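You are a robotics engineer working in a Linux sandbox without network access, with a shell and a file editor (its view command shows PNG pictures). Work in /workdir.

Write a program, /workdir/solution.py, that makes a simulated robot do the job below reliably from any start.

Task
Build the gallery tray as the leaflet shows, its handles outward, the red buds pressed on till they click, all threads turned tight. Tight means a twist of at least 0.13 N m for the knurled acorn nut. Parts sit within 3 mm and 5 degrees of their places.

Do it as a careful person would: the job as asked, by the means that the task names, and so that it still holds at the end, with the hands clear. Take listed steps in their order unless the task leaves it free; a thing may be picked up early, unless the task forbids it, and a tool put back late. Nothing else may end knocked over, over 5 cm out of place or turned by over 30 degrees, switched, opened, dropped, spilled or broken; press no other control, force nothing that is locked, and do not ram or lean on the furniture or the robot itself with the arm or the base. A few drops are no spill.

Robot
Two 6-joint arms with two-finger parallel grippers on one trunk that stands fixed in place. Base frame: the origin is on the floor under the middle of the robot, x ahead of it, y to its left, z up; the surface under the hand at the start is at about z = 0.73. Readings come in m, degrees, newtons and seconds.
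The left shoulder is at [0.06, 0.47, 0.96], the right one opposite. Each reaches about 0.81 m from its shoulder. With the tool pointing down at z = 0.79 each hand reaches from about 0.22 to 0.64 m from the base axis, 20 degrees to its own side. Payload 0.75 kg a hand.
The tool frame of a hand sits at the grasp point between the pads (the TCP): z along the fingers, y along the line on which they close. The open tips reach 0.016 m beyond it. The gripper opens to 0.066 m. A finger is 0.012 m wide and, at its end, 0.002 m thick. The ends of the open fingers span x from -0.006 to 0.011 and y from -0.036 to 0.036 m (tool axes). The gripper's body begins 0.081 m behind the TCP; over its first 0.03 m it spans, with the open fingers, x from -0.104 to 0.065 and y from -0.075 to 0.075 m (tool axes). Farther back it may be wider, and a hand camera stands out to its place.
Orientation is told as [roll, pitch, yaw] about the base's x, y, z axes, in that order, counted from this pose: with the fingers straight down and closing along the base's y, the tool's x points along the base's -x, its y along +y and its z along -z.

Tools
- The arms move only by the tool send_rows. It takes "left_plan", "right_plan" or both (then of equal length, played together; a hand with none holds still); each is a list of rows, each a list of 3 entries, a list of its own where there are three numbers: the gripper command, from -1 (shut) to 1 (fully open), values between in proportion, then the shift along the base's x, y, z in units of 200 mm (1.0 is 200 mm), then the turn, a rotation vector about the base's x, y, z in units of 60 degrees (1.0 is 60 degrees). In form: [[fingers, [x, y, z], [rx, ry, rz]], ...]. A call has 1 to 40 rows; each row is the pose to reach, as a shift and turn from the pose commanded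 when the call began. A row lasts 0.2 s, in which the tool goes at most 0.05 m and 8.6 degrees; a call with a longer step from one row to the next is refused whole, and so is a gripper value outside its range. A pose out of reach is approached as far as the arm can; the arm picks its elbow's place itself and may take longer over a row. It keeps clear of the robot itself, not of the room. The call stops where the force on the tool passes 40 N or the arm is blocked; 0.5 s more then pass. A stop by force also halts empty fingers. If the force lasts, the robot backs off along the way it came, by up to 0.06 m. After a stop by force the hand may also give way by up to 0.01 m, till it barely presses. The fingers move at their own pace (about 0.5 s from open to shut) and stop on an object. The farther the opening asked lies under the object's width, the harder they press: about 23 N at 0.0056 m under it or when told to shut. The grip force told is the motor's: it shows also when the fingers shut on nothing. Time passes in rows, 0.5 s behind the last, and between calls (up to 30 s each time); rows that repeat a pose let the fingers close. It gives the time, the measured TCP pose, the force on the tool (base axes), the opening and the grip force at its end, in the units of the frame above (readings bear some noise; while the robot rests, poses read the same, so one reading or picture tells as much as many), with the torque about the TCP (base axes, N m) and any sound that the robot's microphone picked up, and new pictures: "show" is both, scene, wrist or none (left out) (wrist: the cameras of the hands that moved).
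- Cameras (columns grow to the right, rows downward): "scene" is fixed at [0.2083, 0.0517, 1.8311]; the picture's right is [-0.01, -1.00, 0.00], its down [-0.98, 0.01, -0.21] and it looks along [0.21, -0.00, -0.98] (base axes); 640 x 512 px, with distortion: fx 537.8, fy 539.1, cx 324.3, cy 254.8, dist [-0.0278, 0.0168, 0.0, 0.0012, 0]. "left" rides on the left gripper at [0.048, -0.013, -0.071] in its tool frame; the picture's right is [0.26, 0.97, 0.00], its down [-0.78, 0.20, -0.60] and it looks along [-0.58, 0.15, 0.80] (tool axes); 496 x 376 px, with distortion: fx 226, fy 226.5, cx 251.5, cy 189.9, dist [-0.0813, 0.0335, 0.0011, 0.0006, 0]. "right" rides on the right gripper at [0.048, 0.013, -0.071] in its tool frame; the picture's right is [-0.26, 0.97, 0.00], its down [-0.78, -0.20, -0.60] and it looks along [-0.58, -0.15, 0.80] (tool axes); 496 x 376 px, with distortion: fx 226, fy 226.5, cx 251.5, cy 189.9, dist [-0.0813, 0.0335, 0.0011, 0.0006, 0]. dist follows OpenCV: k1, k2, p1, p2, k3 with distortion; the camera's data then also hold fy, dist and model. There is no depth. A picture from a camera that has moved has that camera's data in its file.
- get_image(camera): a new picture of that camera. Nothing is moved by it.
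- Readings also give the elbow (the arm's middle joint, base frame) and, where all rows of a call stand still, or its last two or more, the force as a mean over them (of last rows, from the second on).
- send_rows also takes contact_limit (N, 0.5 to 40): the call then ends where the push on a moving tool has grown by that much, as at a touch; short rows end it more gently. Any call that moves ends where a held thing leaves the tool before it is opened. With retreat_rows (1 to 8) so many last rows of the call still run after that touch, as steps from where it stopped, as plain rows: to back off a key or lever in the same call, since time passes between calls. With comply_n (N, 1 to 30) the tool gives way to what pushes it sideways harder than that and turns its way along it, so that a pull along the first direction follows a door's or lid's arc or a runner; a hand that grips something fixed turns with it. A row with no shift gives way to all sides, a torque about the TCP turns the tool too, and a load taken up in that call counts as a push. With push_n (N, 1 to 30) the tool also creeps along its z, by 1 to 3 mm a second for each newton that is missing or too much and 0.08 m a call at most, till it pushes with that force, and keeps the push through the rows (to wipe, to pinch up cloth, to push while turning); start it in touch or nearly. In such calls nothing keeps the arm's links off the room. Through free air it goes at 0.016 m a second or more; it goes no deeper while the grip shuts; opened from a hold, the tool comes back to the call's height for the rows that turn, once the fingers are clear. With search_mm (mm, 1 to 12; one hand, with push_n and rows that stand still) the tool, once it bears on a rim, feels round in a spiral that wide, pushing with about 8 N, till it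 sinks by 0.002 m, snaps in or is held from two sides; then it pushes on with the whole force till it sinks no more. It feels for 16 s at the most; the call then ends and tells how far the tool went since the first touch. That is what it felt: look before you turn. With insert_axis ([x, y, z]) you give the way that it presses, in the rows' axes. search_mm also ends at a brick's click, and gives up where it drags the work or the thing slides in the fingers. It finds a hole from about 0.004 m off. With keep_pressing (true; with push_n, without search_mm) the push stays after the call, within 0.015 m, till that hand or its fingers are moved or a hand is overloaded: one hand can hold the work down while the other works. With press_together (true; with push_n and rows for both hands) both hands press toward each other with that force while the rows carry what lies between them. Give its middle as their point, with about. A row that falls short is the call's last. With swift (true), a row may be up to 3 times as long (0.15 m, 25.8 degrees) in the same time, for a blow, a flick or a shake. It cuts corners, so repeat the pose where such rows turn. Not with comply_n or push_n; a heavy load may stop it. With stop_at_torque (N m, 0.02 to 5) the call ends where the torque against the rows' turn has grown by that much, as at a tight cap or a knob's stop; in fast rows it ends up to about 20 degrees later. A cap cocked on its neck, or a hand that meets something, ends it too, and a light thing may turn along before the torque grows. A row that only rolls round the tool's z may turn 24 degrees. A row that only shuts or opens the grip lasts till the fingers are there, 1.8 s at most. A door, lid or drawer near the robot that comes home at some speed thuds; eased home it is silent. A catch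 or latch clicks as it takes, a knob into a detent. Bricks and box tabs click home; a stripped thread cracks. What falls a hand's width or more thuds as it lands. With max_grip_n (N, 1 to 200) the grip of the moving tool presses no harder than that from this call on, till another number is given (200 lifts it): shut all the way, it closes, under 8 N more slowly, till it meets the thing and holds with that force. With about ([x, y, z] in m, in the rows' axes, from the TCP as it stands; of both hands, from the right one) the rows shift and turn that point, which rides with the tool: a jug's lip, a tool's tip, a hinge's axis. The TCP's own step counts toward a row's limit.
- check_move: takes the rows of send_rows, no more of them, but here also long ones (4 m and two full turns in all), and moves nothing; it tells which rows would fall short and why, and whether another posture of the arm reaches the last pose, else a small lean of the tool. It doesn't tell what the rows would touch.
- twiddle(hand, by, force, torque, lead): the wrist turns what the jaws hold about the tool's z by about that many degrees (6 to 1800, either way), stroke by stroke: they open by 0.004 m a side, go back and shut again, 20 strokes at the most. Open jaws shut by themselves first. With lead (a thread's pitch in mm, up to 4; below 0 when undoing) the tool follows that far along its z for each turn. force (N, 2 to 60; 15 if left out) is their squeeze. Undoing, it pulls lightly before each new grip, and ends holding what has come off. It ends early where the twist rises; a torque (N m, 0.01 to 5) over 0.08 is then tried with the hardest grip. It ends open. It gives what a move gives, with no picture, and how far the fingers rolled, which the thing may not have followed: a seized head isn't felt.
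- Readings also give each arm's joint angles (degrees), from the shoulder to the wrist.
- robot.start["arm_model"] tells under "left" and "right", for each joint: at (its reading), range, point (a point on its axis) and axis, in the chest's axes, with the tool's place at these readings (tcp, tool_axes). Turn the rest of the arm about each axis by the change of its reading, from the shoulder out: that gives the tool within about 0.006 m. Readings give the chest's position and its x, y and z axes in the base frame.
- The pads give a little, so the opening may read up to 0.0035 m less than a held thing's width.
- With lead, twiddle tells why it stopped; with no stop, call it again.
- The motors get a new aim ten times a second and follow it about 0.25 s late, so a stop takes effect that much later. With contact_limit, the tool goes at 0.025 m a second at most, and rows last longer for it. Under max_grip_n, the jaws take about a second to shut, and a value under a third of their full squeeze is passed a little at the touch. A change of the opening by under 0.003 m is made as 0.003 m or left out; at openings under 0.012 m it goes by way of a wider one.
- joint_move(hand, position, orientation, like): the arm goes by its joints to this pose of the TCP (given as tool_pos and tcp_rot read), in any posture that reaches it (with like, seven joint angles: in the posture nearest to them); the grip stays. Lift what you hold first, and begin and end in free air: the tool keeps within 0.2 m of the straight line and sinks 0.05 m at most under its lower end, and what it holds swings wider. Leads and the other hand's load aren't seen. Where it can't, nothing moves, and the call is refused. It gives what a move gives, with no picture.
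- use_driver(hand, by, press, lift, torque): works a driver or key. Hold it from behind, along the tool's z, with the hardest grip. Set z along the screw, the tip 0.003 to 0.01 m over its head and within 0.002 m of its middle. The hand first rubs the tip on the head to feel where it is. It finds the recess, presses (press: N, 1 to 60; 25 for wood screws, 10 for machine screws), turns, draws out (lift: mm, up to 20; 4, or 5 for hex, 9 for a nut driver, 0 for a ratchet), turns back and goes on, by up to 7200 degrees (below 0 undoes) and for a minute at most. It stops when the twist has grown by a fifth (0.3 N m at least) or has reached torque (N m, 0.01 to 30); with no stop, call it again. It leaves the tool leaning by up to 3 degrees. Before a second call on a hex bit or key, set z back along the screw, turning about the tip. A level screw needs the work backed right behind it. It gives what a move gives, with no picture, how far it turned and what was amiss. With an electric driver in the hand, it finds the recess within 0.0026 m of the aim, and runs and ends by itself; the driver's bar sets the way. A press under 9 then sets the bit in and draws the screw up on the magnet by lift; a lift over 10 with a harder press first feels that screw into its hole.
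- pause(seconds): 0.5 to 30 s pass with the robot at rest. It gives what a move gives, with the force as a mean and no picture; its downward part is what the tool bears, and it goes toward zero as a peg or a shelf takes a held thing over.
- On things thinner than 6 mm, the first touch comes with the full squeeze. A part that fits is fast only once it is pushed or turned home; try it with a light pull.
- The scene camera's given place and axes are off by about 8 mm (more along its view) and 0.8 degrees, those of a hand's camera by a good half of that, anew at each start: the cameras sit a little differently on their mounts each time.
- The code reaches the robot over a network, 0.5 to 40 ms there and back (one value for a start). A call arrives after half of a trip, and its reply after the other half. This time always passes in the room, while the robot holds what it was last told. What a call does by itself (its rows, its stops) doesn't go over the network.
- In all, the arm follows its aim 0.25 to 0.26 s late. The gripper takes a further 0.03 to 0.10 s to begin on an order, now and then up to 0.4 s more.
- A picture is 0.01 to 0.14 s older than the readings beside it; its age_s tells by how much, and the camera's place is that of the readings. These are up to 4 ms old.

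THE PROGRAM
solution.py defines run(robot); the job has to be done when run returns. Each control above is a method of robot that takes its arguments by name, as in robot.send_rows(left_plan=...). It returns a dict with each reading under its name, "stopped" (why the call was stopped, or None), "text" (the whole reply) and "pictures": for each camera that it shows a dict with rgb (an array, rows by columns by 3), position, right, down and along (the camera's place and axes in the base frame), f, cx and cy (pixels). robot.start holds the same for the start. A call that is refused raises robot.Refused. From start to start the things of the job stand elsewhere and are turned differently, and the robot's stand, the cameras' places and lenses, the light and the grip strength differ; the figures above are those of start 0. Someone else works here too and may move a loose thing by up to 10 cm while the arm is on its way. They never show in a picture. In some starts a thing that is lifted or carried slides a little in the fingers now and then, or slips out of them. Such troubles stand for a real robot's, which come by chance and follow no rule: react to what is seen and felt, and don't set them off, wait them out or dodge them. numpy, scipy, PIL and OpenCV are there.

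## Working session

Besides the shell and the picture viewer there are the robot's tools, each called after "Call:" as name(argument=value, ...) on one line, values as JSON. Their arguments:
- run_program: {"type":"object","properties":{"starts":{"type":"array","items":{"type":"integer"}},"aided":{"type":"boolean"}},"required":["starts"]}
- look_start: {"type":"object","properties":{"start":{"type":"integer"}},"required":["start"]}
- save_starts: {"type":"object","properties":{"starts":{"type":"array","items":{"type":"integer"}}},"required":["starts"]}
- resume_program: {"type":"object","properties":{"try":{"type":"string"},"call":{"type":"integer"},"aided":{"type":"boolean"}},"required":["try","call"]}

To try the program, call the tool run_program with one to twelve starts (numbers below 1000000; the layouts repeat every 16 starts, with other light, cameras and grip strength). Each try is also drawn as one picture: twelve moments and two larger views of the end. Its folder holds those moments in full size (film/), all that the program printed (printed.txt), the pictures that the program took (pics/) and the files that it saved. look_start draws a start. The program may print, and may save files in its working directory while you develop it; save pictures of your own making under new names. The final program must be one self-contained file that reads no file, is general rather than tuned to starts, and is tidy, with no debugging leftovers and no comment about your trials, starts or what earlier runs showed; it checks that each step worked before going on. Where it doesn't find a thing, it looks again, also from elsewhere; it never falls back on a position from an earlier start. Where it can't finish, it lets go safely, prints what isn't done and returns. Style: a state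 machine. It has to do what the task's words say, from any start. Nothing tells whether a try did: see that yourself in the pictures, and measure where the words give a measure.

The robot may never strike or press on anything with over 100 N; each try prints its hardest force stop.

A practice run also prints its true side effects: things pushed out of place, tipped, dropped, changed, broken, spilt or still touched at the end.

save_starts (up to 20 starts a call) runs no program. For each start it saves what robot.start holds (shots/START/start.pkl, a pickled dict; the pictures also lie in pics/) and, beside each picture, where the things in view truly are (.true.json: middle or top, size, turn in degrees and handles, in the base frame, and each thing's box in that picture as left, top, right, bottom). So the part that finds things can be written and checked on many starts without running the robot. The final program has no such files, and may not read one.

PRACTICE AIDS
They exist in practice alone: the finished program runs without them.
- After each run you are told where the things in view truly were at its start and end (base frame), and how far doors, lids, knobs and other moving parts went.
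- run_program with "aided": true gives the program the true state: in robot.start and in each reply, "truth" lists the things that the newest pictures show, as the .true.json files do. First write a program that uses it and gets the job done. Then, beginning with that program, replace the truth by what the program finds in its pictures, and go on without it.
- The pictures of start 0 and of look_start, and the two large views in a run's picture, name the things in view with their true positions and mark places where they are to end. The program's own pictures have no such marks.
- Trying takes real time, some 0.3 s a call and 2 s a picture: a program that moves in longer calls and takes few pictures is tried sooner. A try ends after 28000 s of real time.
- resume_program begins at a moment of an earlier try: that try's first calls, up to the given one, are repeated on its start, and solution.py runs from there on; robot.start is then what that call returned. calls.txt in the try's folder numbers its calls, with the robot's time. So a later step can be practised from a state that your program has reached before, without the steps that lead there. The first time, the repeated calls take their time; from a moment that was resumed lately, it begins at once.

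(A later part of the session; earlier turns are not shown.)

```bash
cd /workdir; cat src/h_job.py
```

```text
# ---------------------------------------------------------------- the job

NUT_OPENING = 26 * MM
# The point of the tool that is set on the nut's axis, at the height of its seat.
NUT_HOLD = np.array([1, 0, 23.2]) * MM
PITCH, THREAD = 1 * MM, 6 * MM
FREE_TURN = 2090 * DEG
# Twists (N m) as the wrist reads them, which is with about 0.075 of its own friction.
FIRM, TIGHT, AMPLY_TIGHT = .18, .225, .27


class Job:
    """The state machine. Each state does one piece of work, checks it and names the next state."""

    STEPS = ('baluster', 'rail', 'handle', 'nut', 'rosette', 'bud')
    PATIENCE = {'survey': 3, 'make_room': 30, 'plate': 10, 'draw': 20, 'baluster': 50, 'rail': 16, 'handle': 26,
                'nut': 50, 'rosette': 26, 'bud': 30, 'check': 4}

    def __init__(self, robot):
        self.worker, self.seats, self.state, self.visits = Worker(robot), tray_seats(), 'survey', Counter()
        self.world, self.planner, self.hand = self.worker.world, self.worker.planner, self.worker.left

    def run(self):
        try:
            while self.state != 'done':
                self.step()
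        except Stuck as reason:
            print(f'Giving up: {reason}.')
        finally:
            self.finish()

    def step(self):
        self.visits[self.state] += 1
        self.worker.subject = None
        if self.visits[self.state] > self.PATIENCE[self.state]:
            raise Stuck(f'the step "{self.state}" does not work out')
        try:
            if self.state != 'survey' and not self.world.known('frame'):
                self.relocate()
            self.state = self.assemble(self.state) if self.state in self.STEPS else getattr(self, self.state)()
        except (Setback, ValueError) as setback:
            print(f'Setback in step "{self.state}": {setback}.')
            self.worker.blame()
            self.recover()

    def relocate(self):
        """Finds the frame again. What was meanwhile taken for loose parts round about it may be its own."""
        frame = self.worker.find('frame')[0]
        for thing in self.world.loose(*MIDDLE):
            if (abs((thing.middle - frame.p) @ frame.R)[:2] < (.18, .14)).all():
                self.world.forget(thing)
        self.worker.inspect(frame.p, 2)
        self.state = 'draw' if self.seats[0].done else self.state

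    def recover(self):
        for _ in range(3):
            try:
                return self.worker.free_hands()
            except (Setback, ValueError) as setback:
                print(f'Setback while freeing the hands: {setback}.')

    def finish(self):
        if self.state != 'done':
            self.recover()
        for hand in self.world.hands:
            try:
                self.worker.park(hand)
            except Setback as setback:
                print(f'The {hand.side} hand could not be parked: {setback}.')
        missing = Counter(seat.kind for seat in self.seats if not seat.done)
        print('Not done: ' + ', '.join(f'{count} x {kind}' for kind, count in missing.items()) if missing else
              'The tray is built.')

    def open_seats(self, kind):
        return [seat for seat in self.seats if seat.kind == kind and not seat.done]

    def vacant_seats(self, kind):
        return [seat for seat in self.seats if seat.kind == kind and not seat.part]

    def survey(self):
        self.worker.survey()
        self.worker.search(lambda: all(len(self.world.known(kind)) >= count for kind, count in COUNT.items()),
                           self.world.mat.p)
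        for rail in self.world.known('rail'):
            self.planner.kept_free['battens'] = rail.cloud()
        return 'make_room'

    def cleared(self, purpose, outline):
        """Whether nothing lies within an outline that is to be kept free; else one thing is taken out of it."""
        self.planner.kept_free[purpose] = outline
        blockers = [thing for thing in self.planner.blockers(outline) if thing.failures < 3]
        if blockers:
            kind = blockers[0].kind
            self.worker.transfer([thing for thing in blockers if thing.kind == kind], self.planner.handy(kind))
            self.worker.subject.failures += self.worker.subject in self.planner.blockers(outline)
        return not blockers

    def make_room(self):
        """Sets the frame where it can take the plate, and clears the way on from there."""
        frame = self.worker.frame
        R, p = self.planner.staging_place(frame)
        place = (R, p) if self.planner.stud_span(R, p) < STUD_REACH else self.planner.building_place((R, p))
        self.planner.kept_free['rail'] = self.planner.relay_place(place)
        if not self.cleared('way', self.planner.way((R, p), place)):
            return 'make_room'
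        if self.planner.takes_plate(frame):
            return 'plate'
        haul = self.planner.haul(self.hand, frame.p)
        if haul.any() and not self.cleared('way', np.r_[frame.cloud(), frame.cloud() + 1.3 * haul]):
            return 'make_room'
        self.worker.transfer([frame], lambda axes, middles: 25 * np.linalg.norm(middles - p, axis=1)
                             + 4 * abs(axes[:, 0] @ R[:, 1]))
        self.worker.inspect(frame.p, 1)
        return 'make_room'

    def plate(self):
        if not self.planner.takes_plate(self.worker.frame):
            return 'make_room'
        self.mount_large('plate')
        return 'draw' if self.seats[0].done else 'plate'

    def draw(self):
        """Draws frame and plate to where the left hand reaches every stud from straight above."""
        frame = self.worker.frame
        if self.planner.workable(frame):
            self.planner.kept_free['way'] = self.planner.way(frame.pose())
            return self.STEPS[0]
        place = self.planner.building_place(frame.pose())
        if self.cleared('way', self.planner.way(frame.pose(), place)):
            self.worker.drag(self.seats[0].part, *place)
        return 'draw'

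    def assemble(self, kind):
        for seat in self.seats:
            if seat.unchecked and seat.part:
                self.confirm(seat, self.worker.look_at(seat.part, 0))
        if not self.open_seats(kind):
            return (*self.STEPS, 'check')[self.STEPS.index(kind) + 1]
        if not self.planner.workable(self.worker.frame):
            return 'draw'
        seat = min(self.open_seats(kind), key=lambda s: s.failures - 1.5 * bool(s.part))
        if seat.part:
            (self.tighten if kind == 'nut' else self.press_on_top)(seat)
        else:
            (self.mount_small if kind in RADIUS else self.mount_large)(kind)
        return kind

    def ready_part(self, kind):
        """A part that the left hand can take and mount, and its goals; if there is none, one is moved nearer."""
        def goals(_):
            return self.planner.seat_goals(self.worker.frame, self.vacant_seats(kind))

        parts = self.worker.find(kind)
        plans = [(self.planner.best_pick(t, [self.hand], self.planner.grips(t, True), goals(t)), t) for t in parts]
        cost, part = min(((plan[0] + t.failures if plan else np.inf, t) for plan, t in plans), key=lambda e: e[0])
        if cost < 2.2 + .3 * self.visits[kind] / COUNT[kind] or kind == 'plate' and cost < np.inf:
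            return part, goals
        if kind != 'rail' or self.cleared('rail', self.planner.relay_place(self.worker.frame.pose())):
            self.worker.transfer(parts, self.planner.handy(kind))
            self.worker.subject.failures, self.worker.subject.spurned = 0, []
        return None, None

    def note_seated(self, kind):
        for thing in self.world.loose(kind):
            for seat in self.open_seats(kind):
                if self.worker.seated(thing, seat):
                    self.worker.attach(thing, seat)
                    self.planner.kept_free.pop(kind, None)
                    return True
        return False

    def mount_large(self, kind):
        worker = self.worker
        worker.find(kind)
        if self.note_seated(kind):
            return
        part, goals = self.ready_part(kind)
        if not part:
            return
        worker.pick(part, [self.hand], True, goals)
        fitting = worker.mount(self.open_seats(kind))
        fitting.push_home()
        self.hand.caught = False
        worker.let_go(self.hand, 6 * MM, .06)
        fitting.look()
        if not self.note_seated(kind):
            worker.inspect(part.p - .03 * UP, 2)
            if not self.note_seated(kind):
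                raise Setback(f'the {kind} is not down on its seat')

    def look_on_seats(self, kind):
        """Whether a small part that is missing turns out to be on one of its seats."""
        for seat in self.vacant_seats(kind):
            self.worker.attach(self.world.add(kind, *self.worker.frame.pose(), doubt(0, 0, 0, 0)), seat)
            seat.part.loosen(doubt(0, 3 * (not seat.fast), 0, 0))
            try:
                fit = self.worker.look_at(seat.part, self.visits[kind])
            except Setback:
                fit = None
            if fit and fit.size > 12 and fit.share > .6:
                seat.turned = FREE_TURN
                return True
            self.vacate(seat)
        return False

    def vacate(self, seat):
        self.world.forget(seat.part)
        seat.part, seat.fast = None, seat.kind not in ('nut', 'bud')

    def mount_small(self, kind):
        if not self.world.loose(kind) and self.look_on_seats(kind):
            return
        part, goals = self.ready_part(kind)
        if not part:
            return
        hand, worker = self.hand, self.worker
        worker.pick(part, [hand], True, goals)
        hand.clicks = 0
        fitting = worker.mount(self.vacant_seats(kind))
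        seat, part = fitting.seat, hand.held
        try:
            if kind == 'nut':
                seat.turned, seat.firm_strokes = hand.joints[5] + STROKE, 0
                hand.roll(seat.turned)
            elif kind == 'bud':
                seat.fast = self.press_till_click((14, 20))
            else:
                fitting.push_home()
            hand.relax()
        finally:
            hand.held, hand.caught, seat.unchecked = None, False, True
            worker.attach(part, seat)
        if kind == 'nut':
            part.own_p = part.own_p + (THREAD - PITCH) * UP
            self.tighten(seat)
        else:
            self.leave(seat)

    def press_till_click(self, depths):
        for depth in depths:
            if not self.hand.clicks:
                self.hand.press(depth * MM)
        return self.hand.clicks > 0

    def confirm(self, seat, fit):
        """Opens a seat again if its part is missed, and neither this fit nor one from three more sides shows it."""
        missed = False
        for count in range(4):
            if count:
                fit = self.worker.look_at(seat.part, count)
            if fit and fit.size > 8 and fit.present > .2:
                break
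            missed = missed or bool(fit and fit.size > 12)
        else:
            if missed:
                self.vacate(seat)
                raise Setback(f'the {seat.kind} is not on its stud')
        seat.unchecked = False

    def leave(self, seat):
        """Lets go of a small part on its seat and checks from above that it is there."""
        self.worker.let_go(self.hand, 7 * MM, max(seat.top - seat.p[2], HEIGHT[seat.kind]) + .015)
        self.confirm(seat, self.worker.look(self.hand).get(seat.part))

    def regrip(self, seat):
        """Turns the open fingers back, above the handle's loop, and shuts them on the nut."""
        hand, worker = self.hand, self.worker

        def pose():
            R, p = worker.frame.R @ DOWN, worker.frame.p + worker.frame.R @ seat.p
            R = R @ rot_z(hand.solve(R, p)[5] - STROKE)
            return R, p - R @ NUT_HOLD, p

        R, p, base = pose()
        hand.work_fingers(NUT_OPENING)
        if norm(hand.p - p) < .012:
            hand.go((hand.R, np.r_[p[:2], p[2] + 9 * MM], .006))
        else:
            worker.use(hand)
            worker.travel(hand, R @ rot_z(20 * DEG), p + .022 * UP)
        hand.roll(hand.joints[5] - STROKE)
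        seat.part.loosen(doubt(0, .7, 0, 0))
        worker.frame.loosen(doubt(.6, 0, 0, .3))
        worker.look(hand)
        R, p, base = pose()
        hand.settle(R, p + 8 * MM * UP, 3 * MM, 2)
        hand.line_up(NUT_HOLD[None], base[None], .6 * MM)
        hand.sink(p[2], firmly=True)
        if hand.p[2] > p[2] + 3 * MM:
            raise Setback('the fingers do not get down beside the nut')
        hand.work_fingers(None)

    def tighten(self, seat):
        """Turns a nut that is on its thread: in whole strokes while it must run free, then by steps till tight."""
        hand, nut = self.hand, seat.part
        for _ in range(12):
            self.regrip(seat)
            if hand.opening < 14 * MM:
                break
            start, turned = hand.joints[5], seat.turned
            seat.turned = max(turned, FREE_TURN)
            if turned < FREE_TURN - 15 * DEG:
                hand.roll(min(start + STROKE, FREE_TURN - turned))
            peak, firm_steps = hand.twist, 0
            while hand.joints[5] > 5 * DEG - STROKE and peak < AMPLY_TIGHT and firm_steps < 3:
                firm_steps += peak > FIRM
                hand.roll(min((12 if hand.twist < FIRM - .03 else 5) * DEG, hand.joints[5] + STROKE), 6 * DEG)
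                peak = max(peak, hand.twist)
            seat.turned = turned + start - hand.joints[5]
            nut.own_p = np.r_[nut.own_p[:2], seat.p[2] + max(THREAD - PITCH * seat.turned / (2 * np.pi), 0)]
            seat.firm_strokes += firm_steps == 3
            seat.fast = peak > AMPLY_TIGHT or firm_steps == 3 and peak > TIGHT or seat.firm_strokes > 2
            if seat.fast:
                break
        self.leave(seat)

    def press_on_top(self, seat):
        """Presses a bud that stands on its stud with the shut fingers till it clicks."""
        hand, frame = self.hand, self.worker.frame
        goals = self.planner.seat_goals(frame, [seat])
        own_p = TIP + UP * (HEIGHT['bud'] + 3 * MM)
        _, R, p, _ = self.planner.best_goal(hand, DOWN, own_p, 0, goals, hand.joints, Obstacles([]))
        if R is None:
            raise Setback('the bud is out of reach')
        self.worker.use(hand)
        hand.set_grip(None)
        self.worker.travel(hand, R, p + 5 * MM * UP)
        hand.line_up(TIP[None], (p + R @ TIP)[None], .6 * MM)
        hand.clicks, seat.failures = 0, seat.failures + 1
        hand.sink(p[2] - 6 * MM)
        seat.fast = self.press_till_click((14, 22, 30))
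        hand.go((R, p + 6 * MM * UP, .008))
        hand.set_grip(.03)
        self.leave(seat)

    def check(self):
        """Looks at the parts that hold the tray together once more."""
        for seat in self.seats:
            if seat.kind in ('nut', 'bud') and seat.part:
                self.confirm(seat, self.worker.look_at(seat.part, 0))
        return 'done' if all(seat.done for seat in self.seats) else 'nut'


def run(robot):
    Job(robot).run()
```

```bash
cd /workdir; sed -n 1,290p src/g_work.py
```

```text
# ---------------------------------------------------------------- handling

DROOP_PER_MM = 5.6
CARRYING_PACE = {'frame': .012, 'plate': .02, 'rail': .024}


class Worker:
    """What the hands do: look, fetch, put down, drag and mount. The left hand builds; the right one helps."""

    def __init__(self, robot):
        self.robot, self.world, self.segmenter = robot, World(), Segmenter()
        self.left, self.right = (Hand(robot, self.world, side) for side in ('left', 'right'))
        self.planner = Planner(self.world, self.left)
        self.views, self.parked, self.patches, self.unseen = [], set(), None, None
        self.subject, self.approach = None, None

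    @property
    def frame(self):
        frames = self.world.known('frame')
        if not frames:
            raise Setback('the frame is not where it was')
        return frames[0]

    def blame(self):
        """Notes that the work on the last part went wrong, so that another part or another grip comes first."""
        if self.subject:
            self.subject.failures += 1
            self.subject.spurned += [] if self.approach is None else [self.approach]

    def take_view(self, hand):
        picture = self.robot.get_image(camera=hand.side)['pictures'][hand.side]
        hand.read_camera(picture)
        return View(hand, picture, self.segmenter(picture['rgb']))

    def take_in(self, view):
        fits = self.world.observe(view)
        near = np.linalg.norm(self.patches - view.eye, axis=1) < .31
        self.unseen &= ~(near & view.shows(self.patches, 15) & (view.label_at(view.project(self.patches)) != FINGER))
        self.views = self.views[-7:] + [view]
        return fits

    def look(self, hand, *watchers):
        """Takes in a picture of each hand; what the first one holds may have slid since the last."""
        if hand.held:
            self.check_hold(hand)
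            self.loosen_hold(hand, .3, (.5, .4, .15) if hand.held.kind in DROOP else (.4, 1, .4))
        return [self.take_in(self.take_view(each)) for each in (hand, *watchers)][0]

    def loosen_hold(self, hand, shift, turns):
        hand.held.loosen(doubt_about(hand.R, hand.held.p - hand.p - hand.R @ TIP, (shift, shift / 3, shift), turns))

    def check_hold(self, hand):
        if hand.opening < max(hand.hold - 5.5 * MM, .4 * hand.hold):
            raise Setback(f'the {hand.held.kind} slipped out of the fingers')

    def look_from(self, hand, pose):
        self.use(hand)
        if not hand.held:
            hand.set_grip(WIDE_OPEN)
        self.travel(hand, *pose)
        return self.look(hand)

    def survey(self):
        """Looks over the table with both hands, and learns the arms' errors from what they see."""
        views = []
        for hand in self.world.hands:
            hand.command(DOWN, np.array([.33, .04 - hand.sign * .3, .98]))
        for hand in (self.right, self.left):
            self.use(hand)
            hand.set_grip(WIDE_OPEN)
            for x, y, z, yaw, pitch in ((.45, .1, .96, -25, 18), (.32, .06, .92, -20, 0), (.43, .22, .93, 5, 0),
                                        (.5, .24, .93, -80, 0), (.33, .36, .93, -5, 0), (.47, .36, .95, 65, 8)):
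                R = rot_z(-hand.sign * yaw * DEG) @ rot_y(-pitch * DEG) @ DOWN
                hand.go((R, np.array([x, -hand.sign * y + .04, z]), .04, False))
                views.append(self.take_view(hand))
        with self.world.looking_back():
            if not self.world.calibrate(views):
                raise Setback('the mat is nowhere to be seen')
            self.patches = self.planner.mat_grid(*(BOARD + [.08, .06]), .025)
            self.unseen = np.ones(len(self.patches), bool)
            for view in views:
                self.take_in(view)

    def search(self, found, near, sight=-UP):
        """Looks at one unseen patch of the table after another, from near on, till found() holds."""
        while self.unseen.any() and not found():
            open_ = self.patches[self.unseen]
            first = open_[np.linalg.norm(open_ - near, axis=1).argmin()]
            target = open_[np.linalg.norm(open_ - first, axis=1) < .09].mean(0)
            self.unseen &= np.linalg.norm(self.patches - first, axis=1) > .03
            for hand in sorted(self.world.hands, key=lambda h: norm(h.shoulder - target) + .1 * (h in self.parked)):
                pose = self.planner.viewpoint(hand, target, .23, self.skyline(), sight)
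                if pose:
                    self.look_from(hand, pose)
                    with self.world.looking_back():
                        self.world.locate_missing(self.views, LARGE[:3])
                    break
        return found()

    def find(self, kind):
        """The loose parts of a kind; if none is known, the table is searched, twice over and from two sides."""
        for sight in (-UP, unit(np.array([-.4, .3, -1]))):
            if not self.world.loose(kind):
                self.unseen[:], self.views = True, []
                self.search(lambda: bool(self.world.loose(kind)), self.world.last_seen.get(kind, self.world.mat.p), sight)
        if not self.world.loose(kind):
            raise Stuck(f'no loose {kind} is to be found')
        return self.world.loose(kind)

    def skyline(self):
        """The height above which things can be carried."""
        tops = [t.cloud()[:, 2].max() for t in self.world.things if t.parent not in self.world.hands]
        return max(tops + [MAT_TOP + (.035 if self.world.known('frame') else .08)]) + .018

    def cruising_height(self, hand, R):
        """The tool's height for passing over everything; a handle that is held by its end may swing down."""
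        own = gripper_corners(WIDE_OPEN)
        if hand.held:
            own = np.r_[own, CLOUDS[hand.held.kind] @ hand.held.own_R.T + hand.held.own_p]
        depth = -(own @ R[2]).min()
        if hand.held and hand.held.kind == 'handle' and abs((hand.held.own_p - TIP) @ hand.held.own_R[:, 1]) > .025:
            depth = .1
        return self.skyline() + depth + .01 * hand.laden

    def close_to(self, hand, R, p, distance, angle):
        return norm((p - hand.p)[:2]) < distance and norm(turn_of(R @ hand.R.T)) < angle * DEG

    def travel(self, hand, R, p):
        """Goes up, over everything and down to a pose."""
        pace, legs = CARRYING_PACE.get(hand.held and hand.held.kind, .04), []
        if not self.close_to(hand, R, p, .022, 22):
            high = max(self.cruising_height(hand, hand.R), self.cruising_height(hand, R))
            for _ in range(2 * (pace < .04)):
                if hand.p[2] < high - 8 * MM:
                    hand.go((hand.R, np.r_[hand.p[:2], high], .5 * pace))
            if hand.p[2] < high - 3 * MM:
                legs.append((hand.R, np.r_[hand.p[:2], high], .75 * pace))
            legs.append((R, np.r_[p[:2], max(high, p[2])], pace, False))
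        if not legs or legs[-1][1][2] > p[2]:
            legs.append((R, p, .65 * pace))
        hand.go(*legs)

    def park(self, hand):
        if hand not in self.parked:
            self.travel(hand, DOWN, np.array([.31, .04 - hand.sign * .42, .95]))
            self.parked.add(hand)

    def use(self, hand):
        self.park(self.left if hand is self.right else self.right)
        self.parked.discard(hand)

    def post_watcher(self):
        """Sets the right hand where it sees the frame slantwise, clear of the left one and of what that holds."""
        R, p = self.frame.pose()
        sweep = np.concatenate([p + footprint('plate') @ R.T + z * UP for z in (.08, .12, .16, .2)])
        sweep = np.r_[sweep, sweep[-len(sweep) // 2:] - [.13, 0, -.05], BODY_FACE @ self.left.R.T + self.left.p]
        for distance in (.26, .3, .35, .4, .46):
            pose = self.planner.viewpoint(self.right, p + .06 * UP, distance, self.skyline(),
                                          unit(np.array([.35, .7, -.55])), sweep)
            if pose:
                self.right.set_grip(WIDE_OPEN)
                self.travel(self.right, *pose)
                self.parked.discard(self.right)
                return [self.right]
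        return []

    def look_at(self, thing, count):
        """Looks at a thing, from another side for each count; returns its fit."""
        for hand in sorted(self.world.hands, key=lambda h: norm(h.shoulder - thing.p) + .2 * (h in self.parked)):
            pose = self.planner.viewpoint(hand, thing.middle, .18, self.skyline(), unit(level(2 * count) / 3 - UP))
            if pose:
                return self.look_from(hand, pose).get(thing)
        return None

    def look_again(self, thing, count):
        (thing.parent or thing).loosen(doubt(2, 2, 8, 8) if thing.kind in RADIUS else doubt(3, 3, 2, 1.5))
        return self.look_at(thing, count)

    def grasp(self, thing, hands, grips, goals):
        """Goes to a thing, looks at it from close by and shuts the fingers on it; returns thing, hand and grip."""
        looked, misfits = None, 0
        for _ in range(7):
            plan = self.planner.best_pick(thing, hands, grips(thing), goals(thing))
            self.subject, self.approach = thing, plan and plan[2].R
            if not plan:
                self.look_again(thing, thing.failures)
                raise Setback(f'there is no way to take the {thing.kind}')
            _, hand, grip = plan
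            cloud = thing.cloud()
            top = cloud[np.linalg.norm((cloud - grip.pad)[:, :2], axis=1) < .045, 2].max()
            above = grip.p + UP * max(.025, top + .012 - (grip.p + grip.R @ TIP)[2])
            hand.set_grip(grip.width)
            if hand is looked and self.close_to(hand, grip.R, above, 7 * MM, 17):
                break
            self.use(hand)
            self.travel(hand, grip.R, above)
            fit = self.look(hand).get(thing)
            looked, root = hand, thing.parent or thing
            if not root.lost and not (fit and fit.taken):
                misfits += 1
                fit = self.look_again(thing, misfits)
                if misfits > 2 or misfits > 1 and not (fit and fit.taken):
                    self.world.forget(root)
                looked = None
            if root.lost:
                near = [t for t in self.world.loose(thing.kind) if norm(t.p - thing.p) < .04]
                if not near:
                    raise Setback(f'the {thing.kind} is not where it was')
                thing, looked = near[0], looked if misfits < 2 else hand
        else:
            raise Setback(f'the {thing.kind} cannot be made out')
        hand.settle(grip.R, np.r_[above[:2], min(above[2], hand.p[2])], 2 * MM, 1)
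        hand.go((grip.R, grip.p + 5 * MM * UP, .012))
        hand.settle(grip.R, grip.p + 5 * MM * UP, 3 * MM, 1)
        hand.line_up(((grip.pad - grip.p) @ grip.R)[None], grip.pad[None], (.7 if thing.kind == 'nut' else 1.1) * MM)
        height = grip.p[2] - 1.5 * MM * (thing.kind == 'plate')
        hand.sink(height, firmly=True)
        if hand.p[2] > height + 1.2 * MM:
            hand.relax()
        hand.work_fingers(None)
        hand.hold = grip.hold
        if not max(grip.hold - 4.5 * MM, .45 * grip.hold) < hand.opening < grip.hold + 3.5 * MM:
            thing.loosen(doubt(3, 1, 5, 10) if thing.kind in RADIUS else doubt(3, 1, .5, 2))
            hand.work_fingers(grip.width)
            raise Setback(f'the fingers did not close on the {thing.kind}')
        return thing, hand, grip

    def pick(self, thing, hands, mounting, goals):
        """Takes a thing and lifts it; returns the hand that holds it."""
        thing, hand, grip = self.grasp(thing, hands, lambda t: self.planner.grips(t, mounting), goals)
        R, p = hand.pose()
        squared = swing(grip.closing, R[:, 1])
        pad = grip.pad - R[:, 1] * ((grip.pad - p) @ R[:, 1])
        pose = squared @ thing.R, pad + squared @ (thing.p - grip.pad)
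        hand.held, hand.taken_from, hand.picked_at = thing, thing.pose(), (R, p)
        turns = (1, 3, 3) if thing.kind in RADIUS else (4 if thing.kind == 'plate' else 2.5, 2, 1)

        def hold(degrees):
            own_R, own_p = drooped(*pose, pad, degrees)
            own_R, own_p, lever = R.T @ own_R, (own_p - p) @ R, (own_p - pad) @ R
            spread = doubt_about(hand.R, hand.R @ lever, (.9, .25, .9), turns)
            thing.put(hand.R @ own_R, hand.p + hand.R @ own_p, spread, hand)

        expected = np.mean(DROOP.get(thing.kind, 0))
        hold(expected)
        if thing.kind in DROOP:
            hand.change_load(True)
            relief = turn(unit(np.cross(UP, pose[1] - pad)) * -expected * DEG)
            R, p = relief @ R, pad + relief @ (p - pad)
            nearer = self.planner.haul(hand, pose[1]) * (thing.kind == 'frame')
            if nearer.any():
                hand.go((R, p + .02 * UP, .006), (R, p + nearer + .032 * UP, .005), touching=True)
                self.loosen_hold(hand, .5, (2, 2, 6))
            hand.go((R, p + nearer + .05 * UP, .006))
            if thing.kind == 'plate':
                hold(np.clip((hand.opening / MM - 2.3) * DROOP_PER_MM, 0, 26))
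            self.look(hand)
        elif self.planner.way_out(thing).any():
            hand.go((R, p + 2 * MM * UP + 1.2 * self.planner.way_out(thing), .005), touching=True)
        return hand

    def let_go(self, hand, spare, rise):
        """Opens the fingers by spare, leaves the thing where it is and rises; from a handle, along the fingers."""
        thing, hand.held = hand.held, None
        if thing:
            thing.put(*thing.pose(), doubt(1.5, 1.5, 4, 4) if thing.kind in RADIUS else doubt(2, 2.5, 1.5, 1))
        hand.work_fingers(min(hand.opening + spare, WIDE_OPEN))
        if thing and thing.kind in DROOP:
            hand.change_load(False)
        closing = hand.R[:, 1] * bool(thing and thing.kind == 'handle')
        hand.go((hand.R, hand.p + rise * unit(UP - closing * closing[2]), .015))

    def place_for(self, hand, preference):
        """The tool's pose, the held thing's and the fingers' spare opening for putting it down; None if nowhere."""
        thing, obstacles = hand.held, self.planner.obstacles(hand.held)
        back = Goals(hand.taken_from[:1], hand.taken_from[1:], [0], spare=6 * MM)
        for goals in (self.planner.free_places(thing, preference), back):
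            _, R, p, index = self.planner.best_goal(hand, thing.own_R, thing.own_p, hand.opening, goals, hand.joints,
                                                    obstacles)
            if R is not None:
                return R, p, goals.Rs[index], goals.ps[index], goals.spare
        return None

    def put_down(self, hand, preference):
        thing, place = hand.held, None
        for attempt in range(4):
            place = self.place_for(hand, preference) or place
            if not place:
```

```bash
cd /workdir; sed -n 290,520p src/g_work.py
```

```text
            if not place:
                raise Setback(f'there is no place for the {thing.kind}')
            R, p, resting_R, resting_p, spare = place
            if attempt and self.close_to(hand, R, p, .022, 22):
                break
            self.travel(hand, R, p + UP * (.04 if thing.kind in DROOP else .022))
            self.look(hand)
        hand.settle(R, np.r_[p[:2], hand.p[2]], 3 * MM, 1)
        hand.go((R, p + 4 * MM * UP, .01))
        hand.go((R, p - UP * {'frame': 12, 'plate': 7, 'rail': 5}.get(thing.kind, 2) * MM, .003), touching=True)
        self.check_hold(hand)
        middle = thing.middle
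        self.let_go(hand, spare, .06 if thing.kind == 'frame' else .035)
        if thing.kind in RADIUS and abs(resting_R[2, 2]) > .8:
            thing.put(np.eye(3), np.r_[middle[:2], self.world.floor_at(middle)], doubt(2.5, .5, 2, 2))
        else:
            thing.put(resting_R, np.r_[thing.p[:2], resting_p[2]], doubt(3, 1, 3, 3))
            self.look(hand)

    def transfer(self, things, preference):
        """Moves the one of these things that is moved most easily to a better place, standing up if it can be."""
        def goals(thing):
            return self.planner.free_places(thing, preference)

        plans = [(self.planner.best_pick(t, self.world.hands, self.planner.grips(t, False), goals(t)), t) for t in things]
        thing = min(plans, key=lambda entry: (entry[0][0] if entry[0] else 50) + entry[1].failures)[1]
        self.put_down(self.pick(thing, self.world.hands, False, goals), preference)

    def drag(self, plate, R, p):
        """Draws the frame, by the rim of the plate on it, to this pose."""
        frame, shift = self.frame, (p - self.frame.p) * [1, 1, 0]
        pinch = max(PINCHES['plate'], key=lambda entry: unit(plate.R @ (np.array(entry[0]) * [1, 1, 0])) @ shift)
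        _, hand, _ = self.grasp(plate, [self.left], lambda t: self.planner.large_grips(t, [pinch], (0, 15)),
                                lambda t: None)
        turned = swing(frame.R[:, 0], R[:, 0] * np.sign(R[:, 0] @ frame.R[:, 0]))
        tool, start = turned @ hand.R, hand.p + 1.5 * MM * UP
        way = (p + turned @ (start - frame.p) - start) * [1, 1, 0]
        out = unit(turned @ plate.R @ (np.array(pinch[0]) * [1, 1, 0]))
        for part in (.4, .7, 1) if norm(way) > .08 else (1,):
            before = hand.p
            hand.go((tool, start + way - (1 - part) * out * (way @ out), .012), touching=True)
            origin = frame.p + (hand.p - before) * [1, 1, 0]
            frame.put(frame.R, origin, doubt_about(np.eye(3), origin - hand.p, (2, 2, .5), (.3, .3, 4)))
            self.look(hand)
            if hand.opening < 1 * MM or frame.lost:
                break
        hand.relax()
        self.let_go(hand, 10 * MM, .06)
        frame.loosen(doubt(2, .3, .2, 1.5))
        self.inspect(frame.p, 2)

    def inspect(self, target, count):
        """Looks down on a place on the tray from several sides."""
        for angle in (-100, 20, 140)[:count]:
            pose = self.planner.viewpoint(self.left, target + .03 * UP, .22, self.skyline(),
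                                          unit(.4 * level(angle * DEG) - UP))
            if pose:
                self.look_from(self.left, pose)

    def mount(self, seats):
        """Brings the part in the left hand over the studs of one of these seats and down on to it."""
        hand, thing, goals = self.left, self.left.held, self.planner.seat_goals(self.frame, seats)
        _, R, _, index = self.planner.best_goal(hand, thing.own_R, thing.own_p, hand.opening, goals, hand.joints,
                                                self.planner.obstacles(thing))
        if R is None:
            raise Setback(f'the {thing.kind} cannot be brought to its seat')
        fitting = Fitting(self, goals.seats[index], self.frame.R.T @ goals.Rs[index])
        if not fitting.engage():
            fitting.seat.failures += 1
            raise Setback(f'the {thing.kind} does not go on')
        hand.caught = True
        return fitting

    def attach(self, thing, seat):
        """From now on the thing rides on the frame."""
        frame = self.frame
        R = max((frame.R @ R for R in seat.turns), key=lambda R: R[:, 0] @ thing.R[:, 0])
        spread = doubt(.4, .3, *(1, 1) if thing.kind in RADIUS else (.1, .4 if thing.kind == 'handle' else .15))
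        if thing.kind in LARGE:
            frame.loosen(doubt(norm((frame.p + frame.R @ seat.p - thing.p)[:2]) / MM, 0, 0, .3))
        thing.put(R, frame.p + frame.R @ seat.p, spread, frame)
        seat.part = thing

    def seated(self, thing, seat):
        """Whether a large part is seen to lie on its seat."""
        holes = (seat.holes @ thing.R.T + thing.p - self.frame.p) @ self.frame.R
        return any((abs(holes - seat.holes @ R.T - seat.p) < np.array([6, 6, 5]) * MM).all() for R in seat.turns)

    def free_hands(self):
        """After a setback: puts down what is held, or lets go of it where it is, and rises."""
        for hand in self.world.hands:
            if hand in self.parked:
                continue
            thing = hand.held
            try:
                if thing and not hand.caught:
                    self.check_hold(hand)
                    hand.go((hand.R, np.r_[hand.p[:2], max(hand.p[2], self.cruising_height(hand, hand.R))], .012))
                    if thing.kind in RADIUS and not self.world.known('frame'):
                        self.find('frame')
                    self.put_down(hand, self.planner.handy(thing.kind))
            except Setback:
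                self.lower(hand)
            hand.caught = False
            self.let_go(hand, 7 * MM, np.clip(.9 - hand.p[2], .005, .07))

    def lower(self, hand):
        """Brings what the hand still holds down to whatever lies under it. What has fallen is forgotten, and what
        has turned in the fingers is taken back to where it was picked up."""
        thing = hand.held
        if not thing:
            return
        try:
            self.check_hold(hand)
            drop = (thing.cloud()[:, 2] - self.world.floor_at(thing.cloud())).min()
        except Setback:
            self.world.forget(thing)
            hand.held, (R, p) = None, hand.picked_at
            if thing.kind in DROOP:
                hand.change_load(False)
            if thing.kind in DROOP or hand.opening < 2 * MM or hand.caught:
                return
            self.travel(hand, R, np.r_[p[:2], self.skyline() + .06])
            drop = hand.p[2] - p[2] - 3 * MM
        R, p = hand.pose()
        for depth in np.linspace(0, drop, int(max(drop, 0) / .01) + 2)[1:] if drop > 0 else ():
            hand.go((R, p - depth * UP, .006), touching=True)
            if hand.p[2] - p[2] + depth > 6 * MM:
                break


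class Fitting:
    """The left hand with a part over its seat. turn is the part's turn there, or the tool's with a round part."""

    def __init__(self, worker, seat, turn_):
        self.worker, self.hand, self.thing, self.seat, self.turn = worker, worker.left, worker.left.held, seat, turn_
        self.watchers, self.round = [], seat.kind in RADIUS

    def aim(self, gap):
        """The tool's pose with the part's underside this far (mm) above the studs' tops."""
        R, p = self.worker.frame.pose()
        tool = R @ self.turn if self.round else R @ self.turn @ self.thing.own_R.T
        if self.seat.kind in ('baluster', 'rosette'):
            axis = tool @ self.thing.own_R[:, 2]
            tool = turn(.7 * turn_of(swing(axis, R[:, 2] * np.sign(axis[2])))) @ tool
        return tool, p + R @ [*self.seat.p[:2], self.seat.top + gap * MM] - tool @ self.thing.own_p

    def tops(self):
        """The ends of the studs, one for each of the part's holes."""
        R, p = self.worker.frame.pose()
        studs = self.seat.holes @ self.turn.T + self.seat.p
        return p + np.c_[studs[:, :2], np.where(abs(studs[:, 0]) < .01, .0756, .078)] @ R.T

    def gaps(self):
        """For each hole how far (mm) it lies above the end of its stud."""
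        return (self.seat.holes @ self.thing.R.T + self.thing.p - self.tops())[:, 2] / MM

    def look(self):
        self.worker.look(self.hand, *self.watchers)

    def centre(self, gap, tolerance, beside=0):
        """Hovers this far (mm) above the studs, where the shoulder will bring the holes down on them, or beside."""
        R, p = self.aim(gap)
        self.hand.go((R, p + beside, .008))
        self.hand.settle(R, p + beside, 3 * MM, 2)
        self.hand.line_up(self.seat.holes @ self.thing.own_R.T + self.thing.own_p, self.tops() + beside, tolerance * MM)

    def sink(self, gap):
        self.hand.sink(self.aim(gap)[1][2])

    def engage(self):
        """Gets the part's holes over the studs' ends; returns whether it did."""
        for attempt in range(4):
            self.worker.travel(self.hand, *self.aim(28))
            if self.thing.kind in DROOP and not self.watchers:
                self.watchers = self.worker.post_watcher()
            self.look()
            for gap in (12,) if self.round else (20, 12, 7):
                self.hand.go((*self.aim(gap), .01))
                self.look()
            if self.round and abs(self.thing.own_R[2, 2]) < np.cos(12 * DEG):
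                raise Setback(f'the {self.thing.kind} has turned in the fingers')
            if (self.feel_in if self.seat.kind in ('nut', 'bud') else self.slip_on)(attempt):
                return True
            self.hand.go((self.hand.R, self.hand.p + .012 * UP, .008), touching=True)
            self.worker.loosen_hold(self.hand, .8, (2, 2, .5))
            self.worker.frame.loosen(doubt(.5, 0, 0, .2))
        return False

    def slip_on(self, attempt):
        """Lowers a part that the studs pass through."""
        depth = -7 if self.round else -9
        self.centre(4 if self.round else 5, .5 if self.round else .7)
        self.sink(depth)
        for wiggled in (False, True):
            if wiggled:
                self.hand.wiggle(*self.aim(0), (2.6 + .5 * attempt) * MM, 7 * MM, 0 if self.round else .9 * DEG)
            if not self.round:
                self.worker.loosen_hold(self.hand, .5, (2, 1, .3))
                self.look()
            if self.gaps().max() < (-3.8 if self.round else -2.5):
                return True
        return False

    def height(self):
        return self.hand.chain(self.hand.joints)[1][2] / MM

    def feel_in(self, attempt):
        """Lowers a cap: it is on when it sinks deeper than where it bore on the stud's end beside its hole."""
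        self.centre(4, 1, self.aim(0)[0][:, 1] * 3.5 * MM * (-1) ** attempt)
        self.sink(-5)
        bearing, self.top = self.height(), self.gaps()[0]
        self.centre(self.top + 3.5, .4)
        self.sink(self.top - 6)
        if self.height() > bearing - 1.2:
            self.hand.wiggle(*self.aim(0), (2.2 + .4 * attempt) * MM, 5 * MM)
        return self.height() < bearing - 1.2

    def push_home(self):
        """Slides the part down the studs to its seat."""
        depth = (self.seat.p[2] - self.seat.top) / MM
        for gap in np.r_[np.linspace(self.gaps().mean(), depth + 4, 2 + int(-depth / 18))[1:], depth - 2.5]:
            self.hand.go((*self.aim(gap), .007), touching=True)
            if self.gaps().min() > gap + 5.5:
                self.hand.wiggle(*self.aim(gap), 1.8 * MM, 7 * MM)
                if self.gaps().min() > gap + 7:
                    break
```

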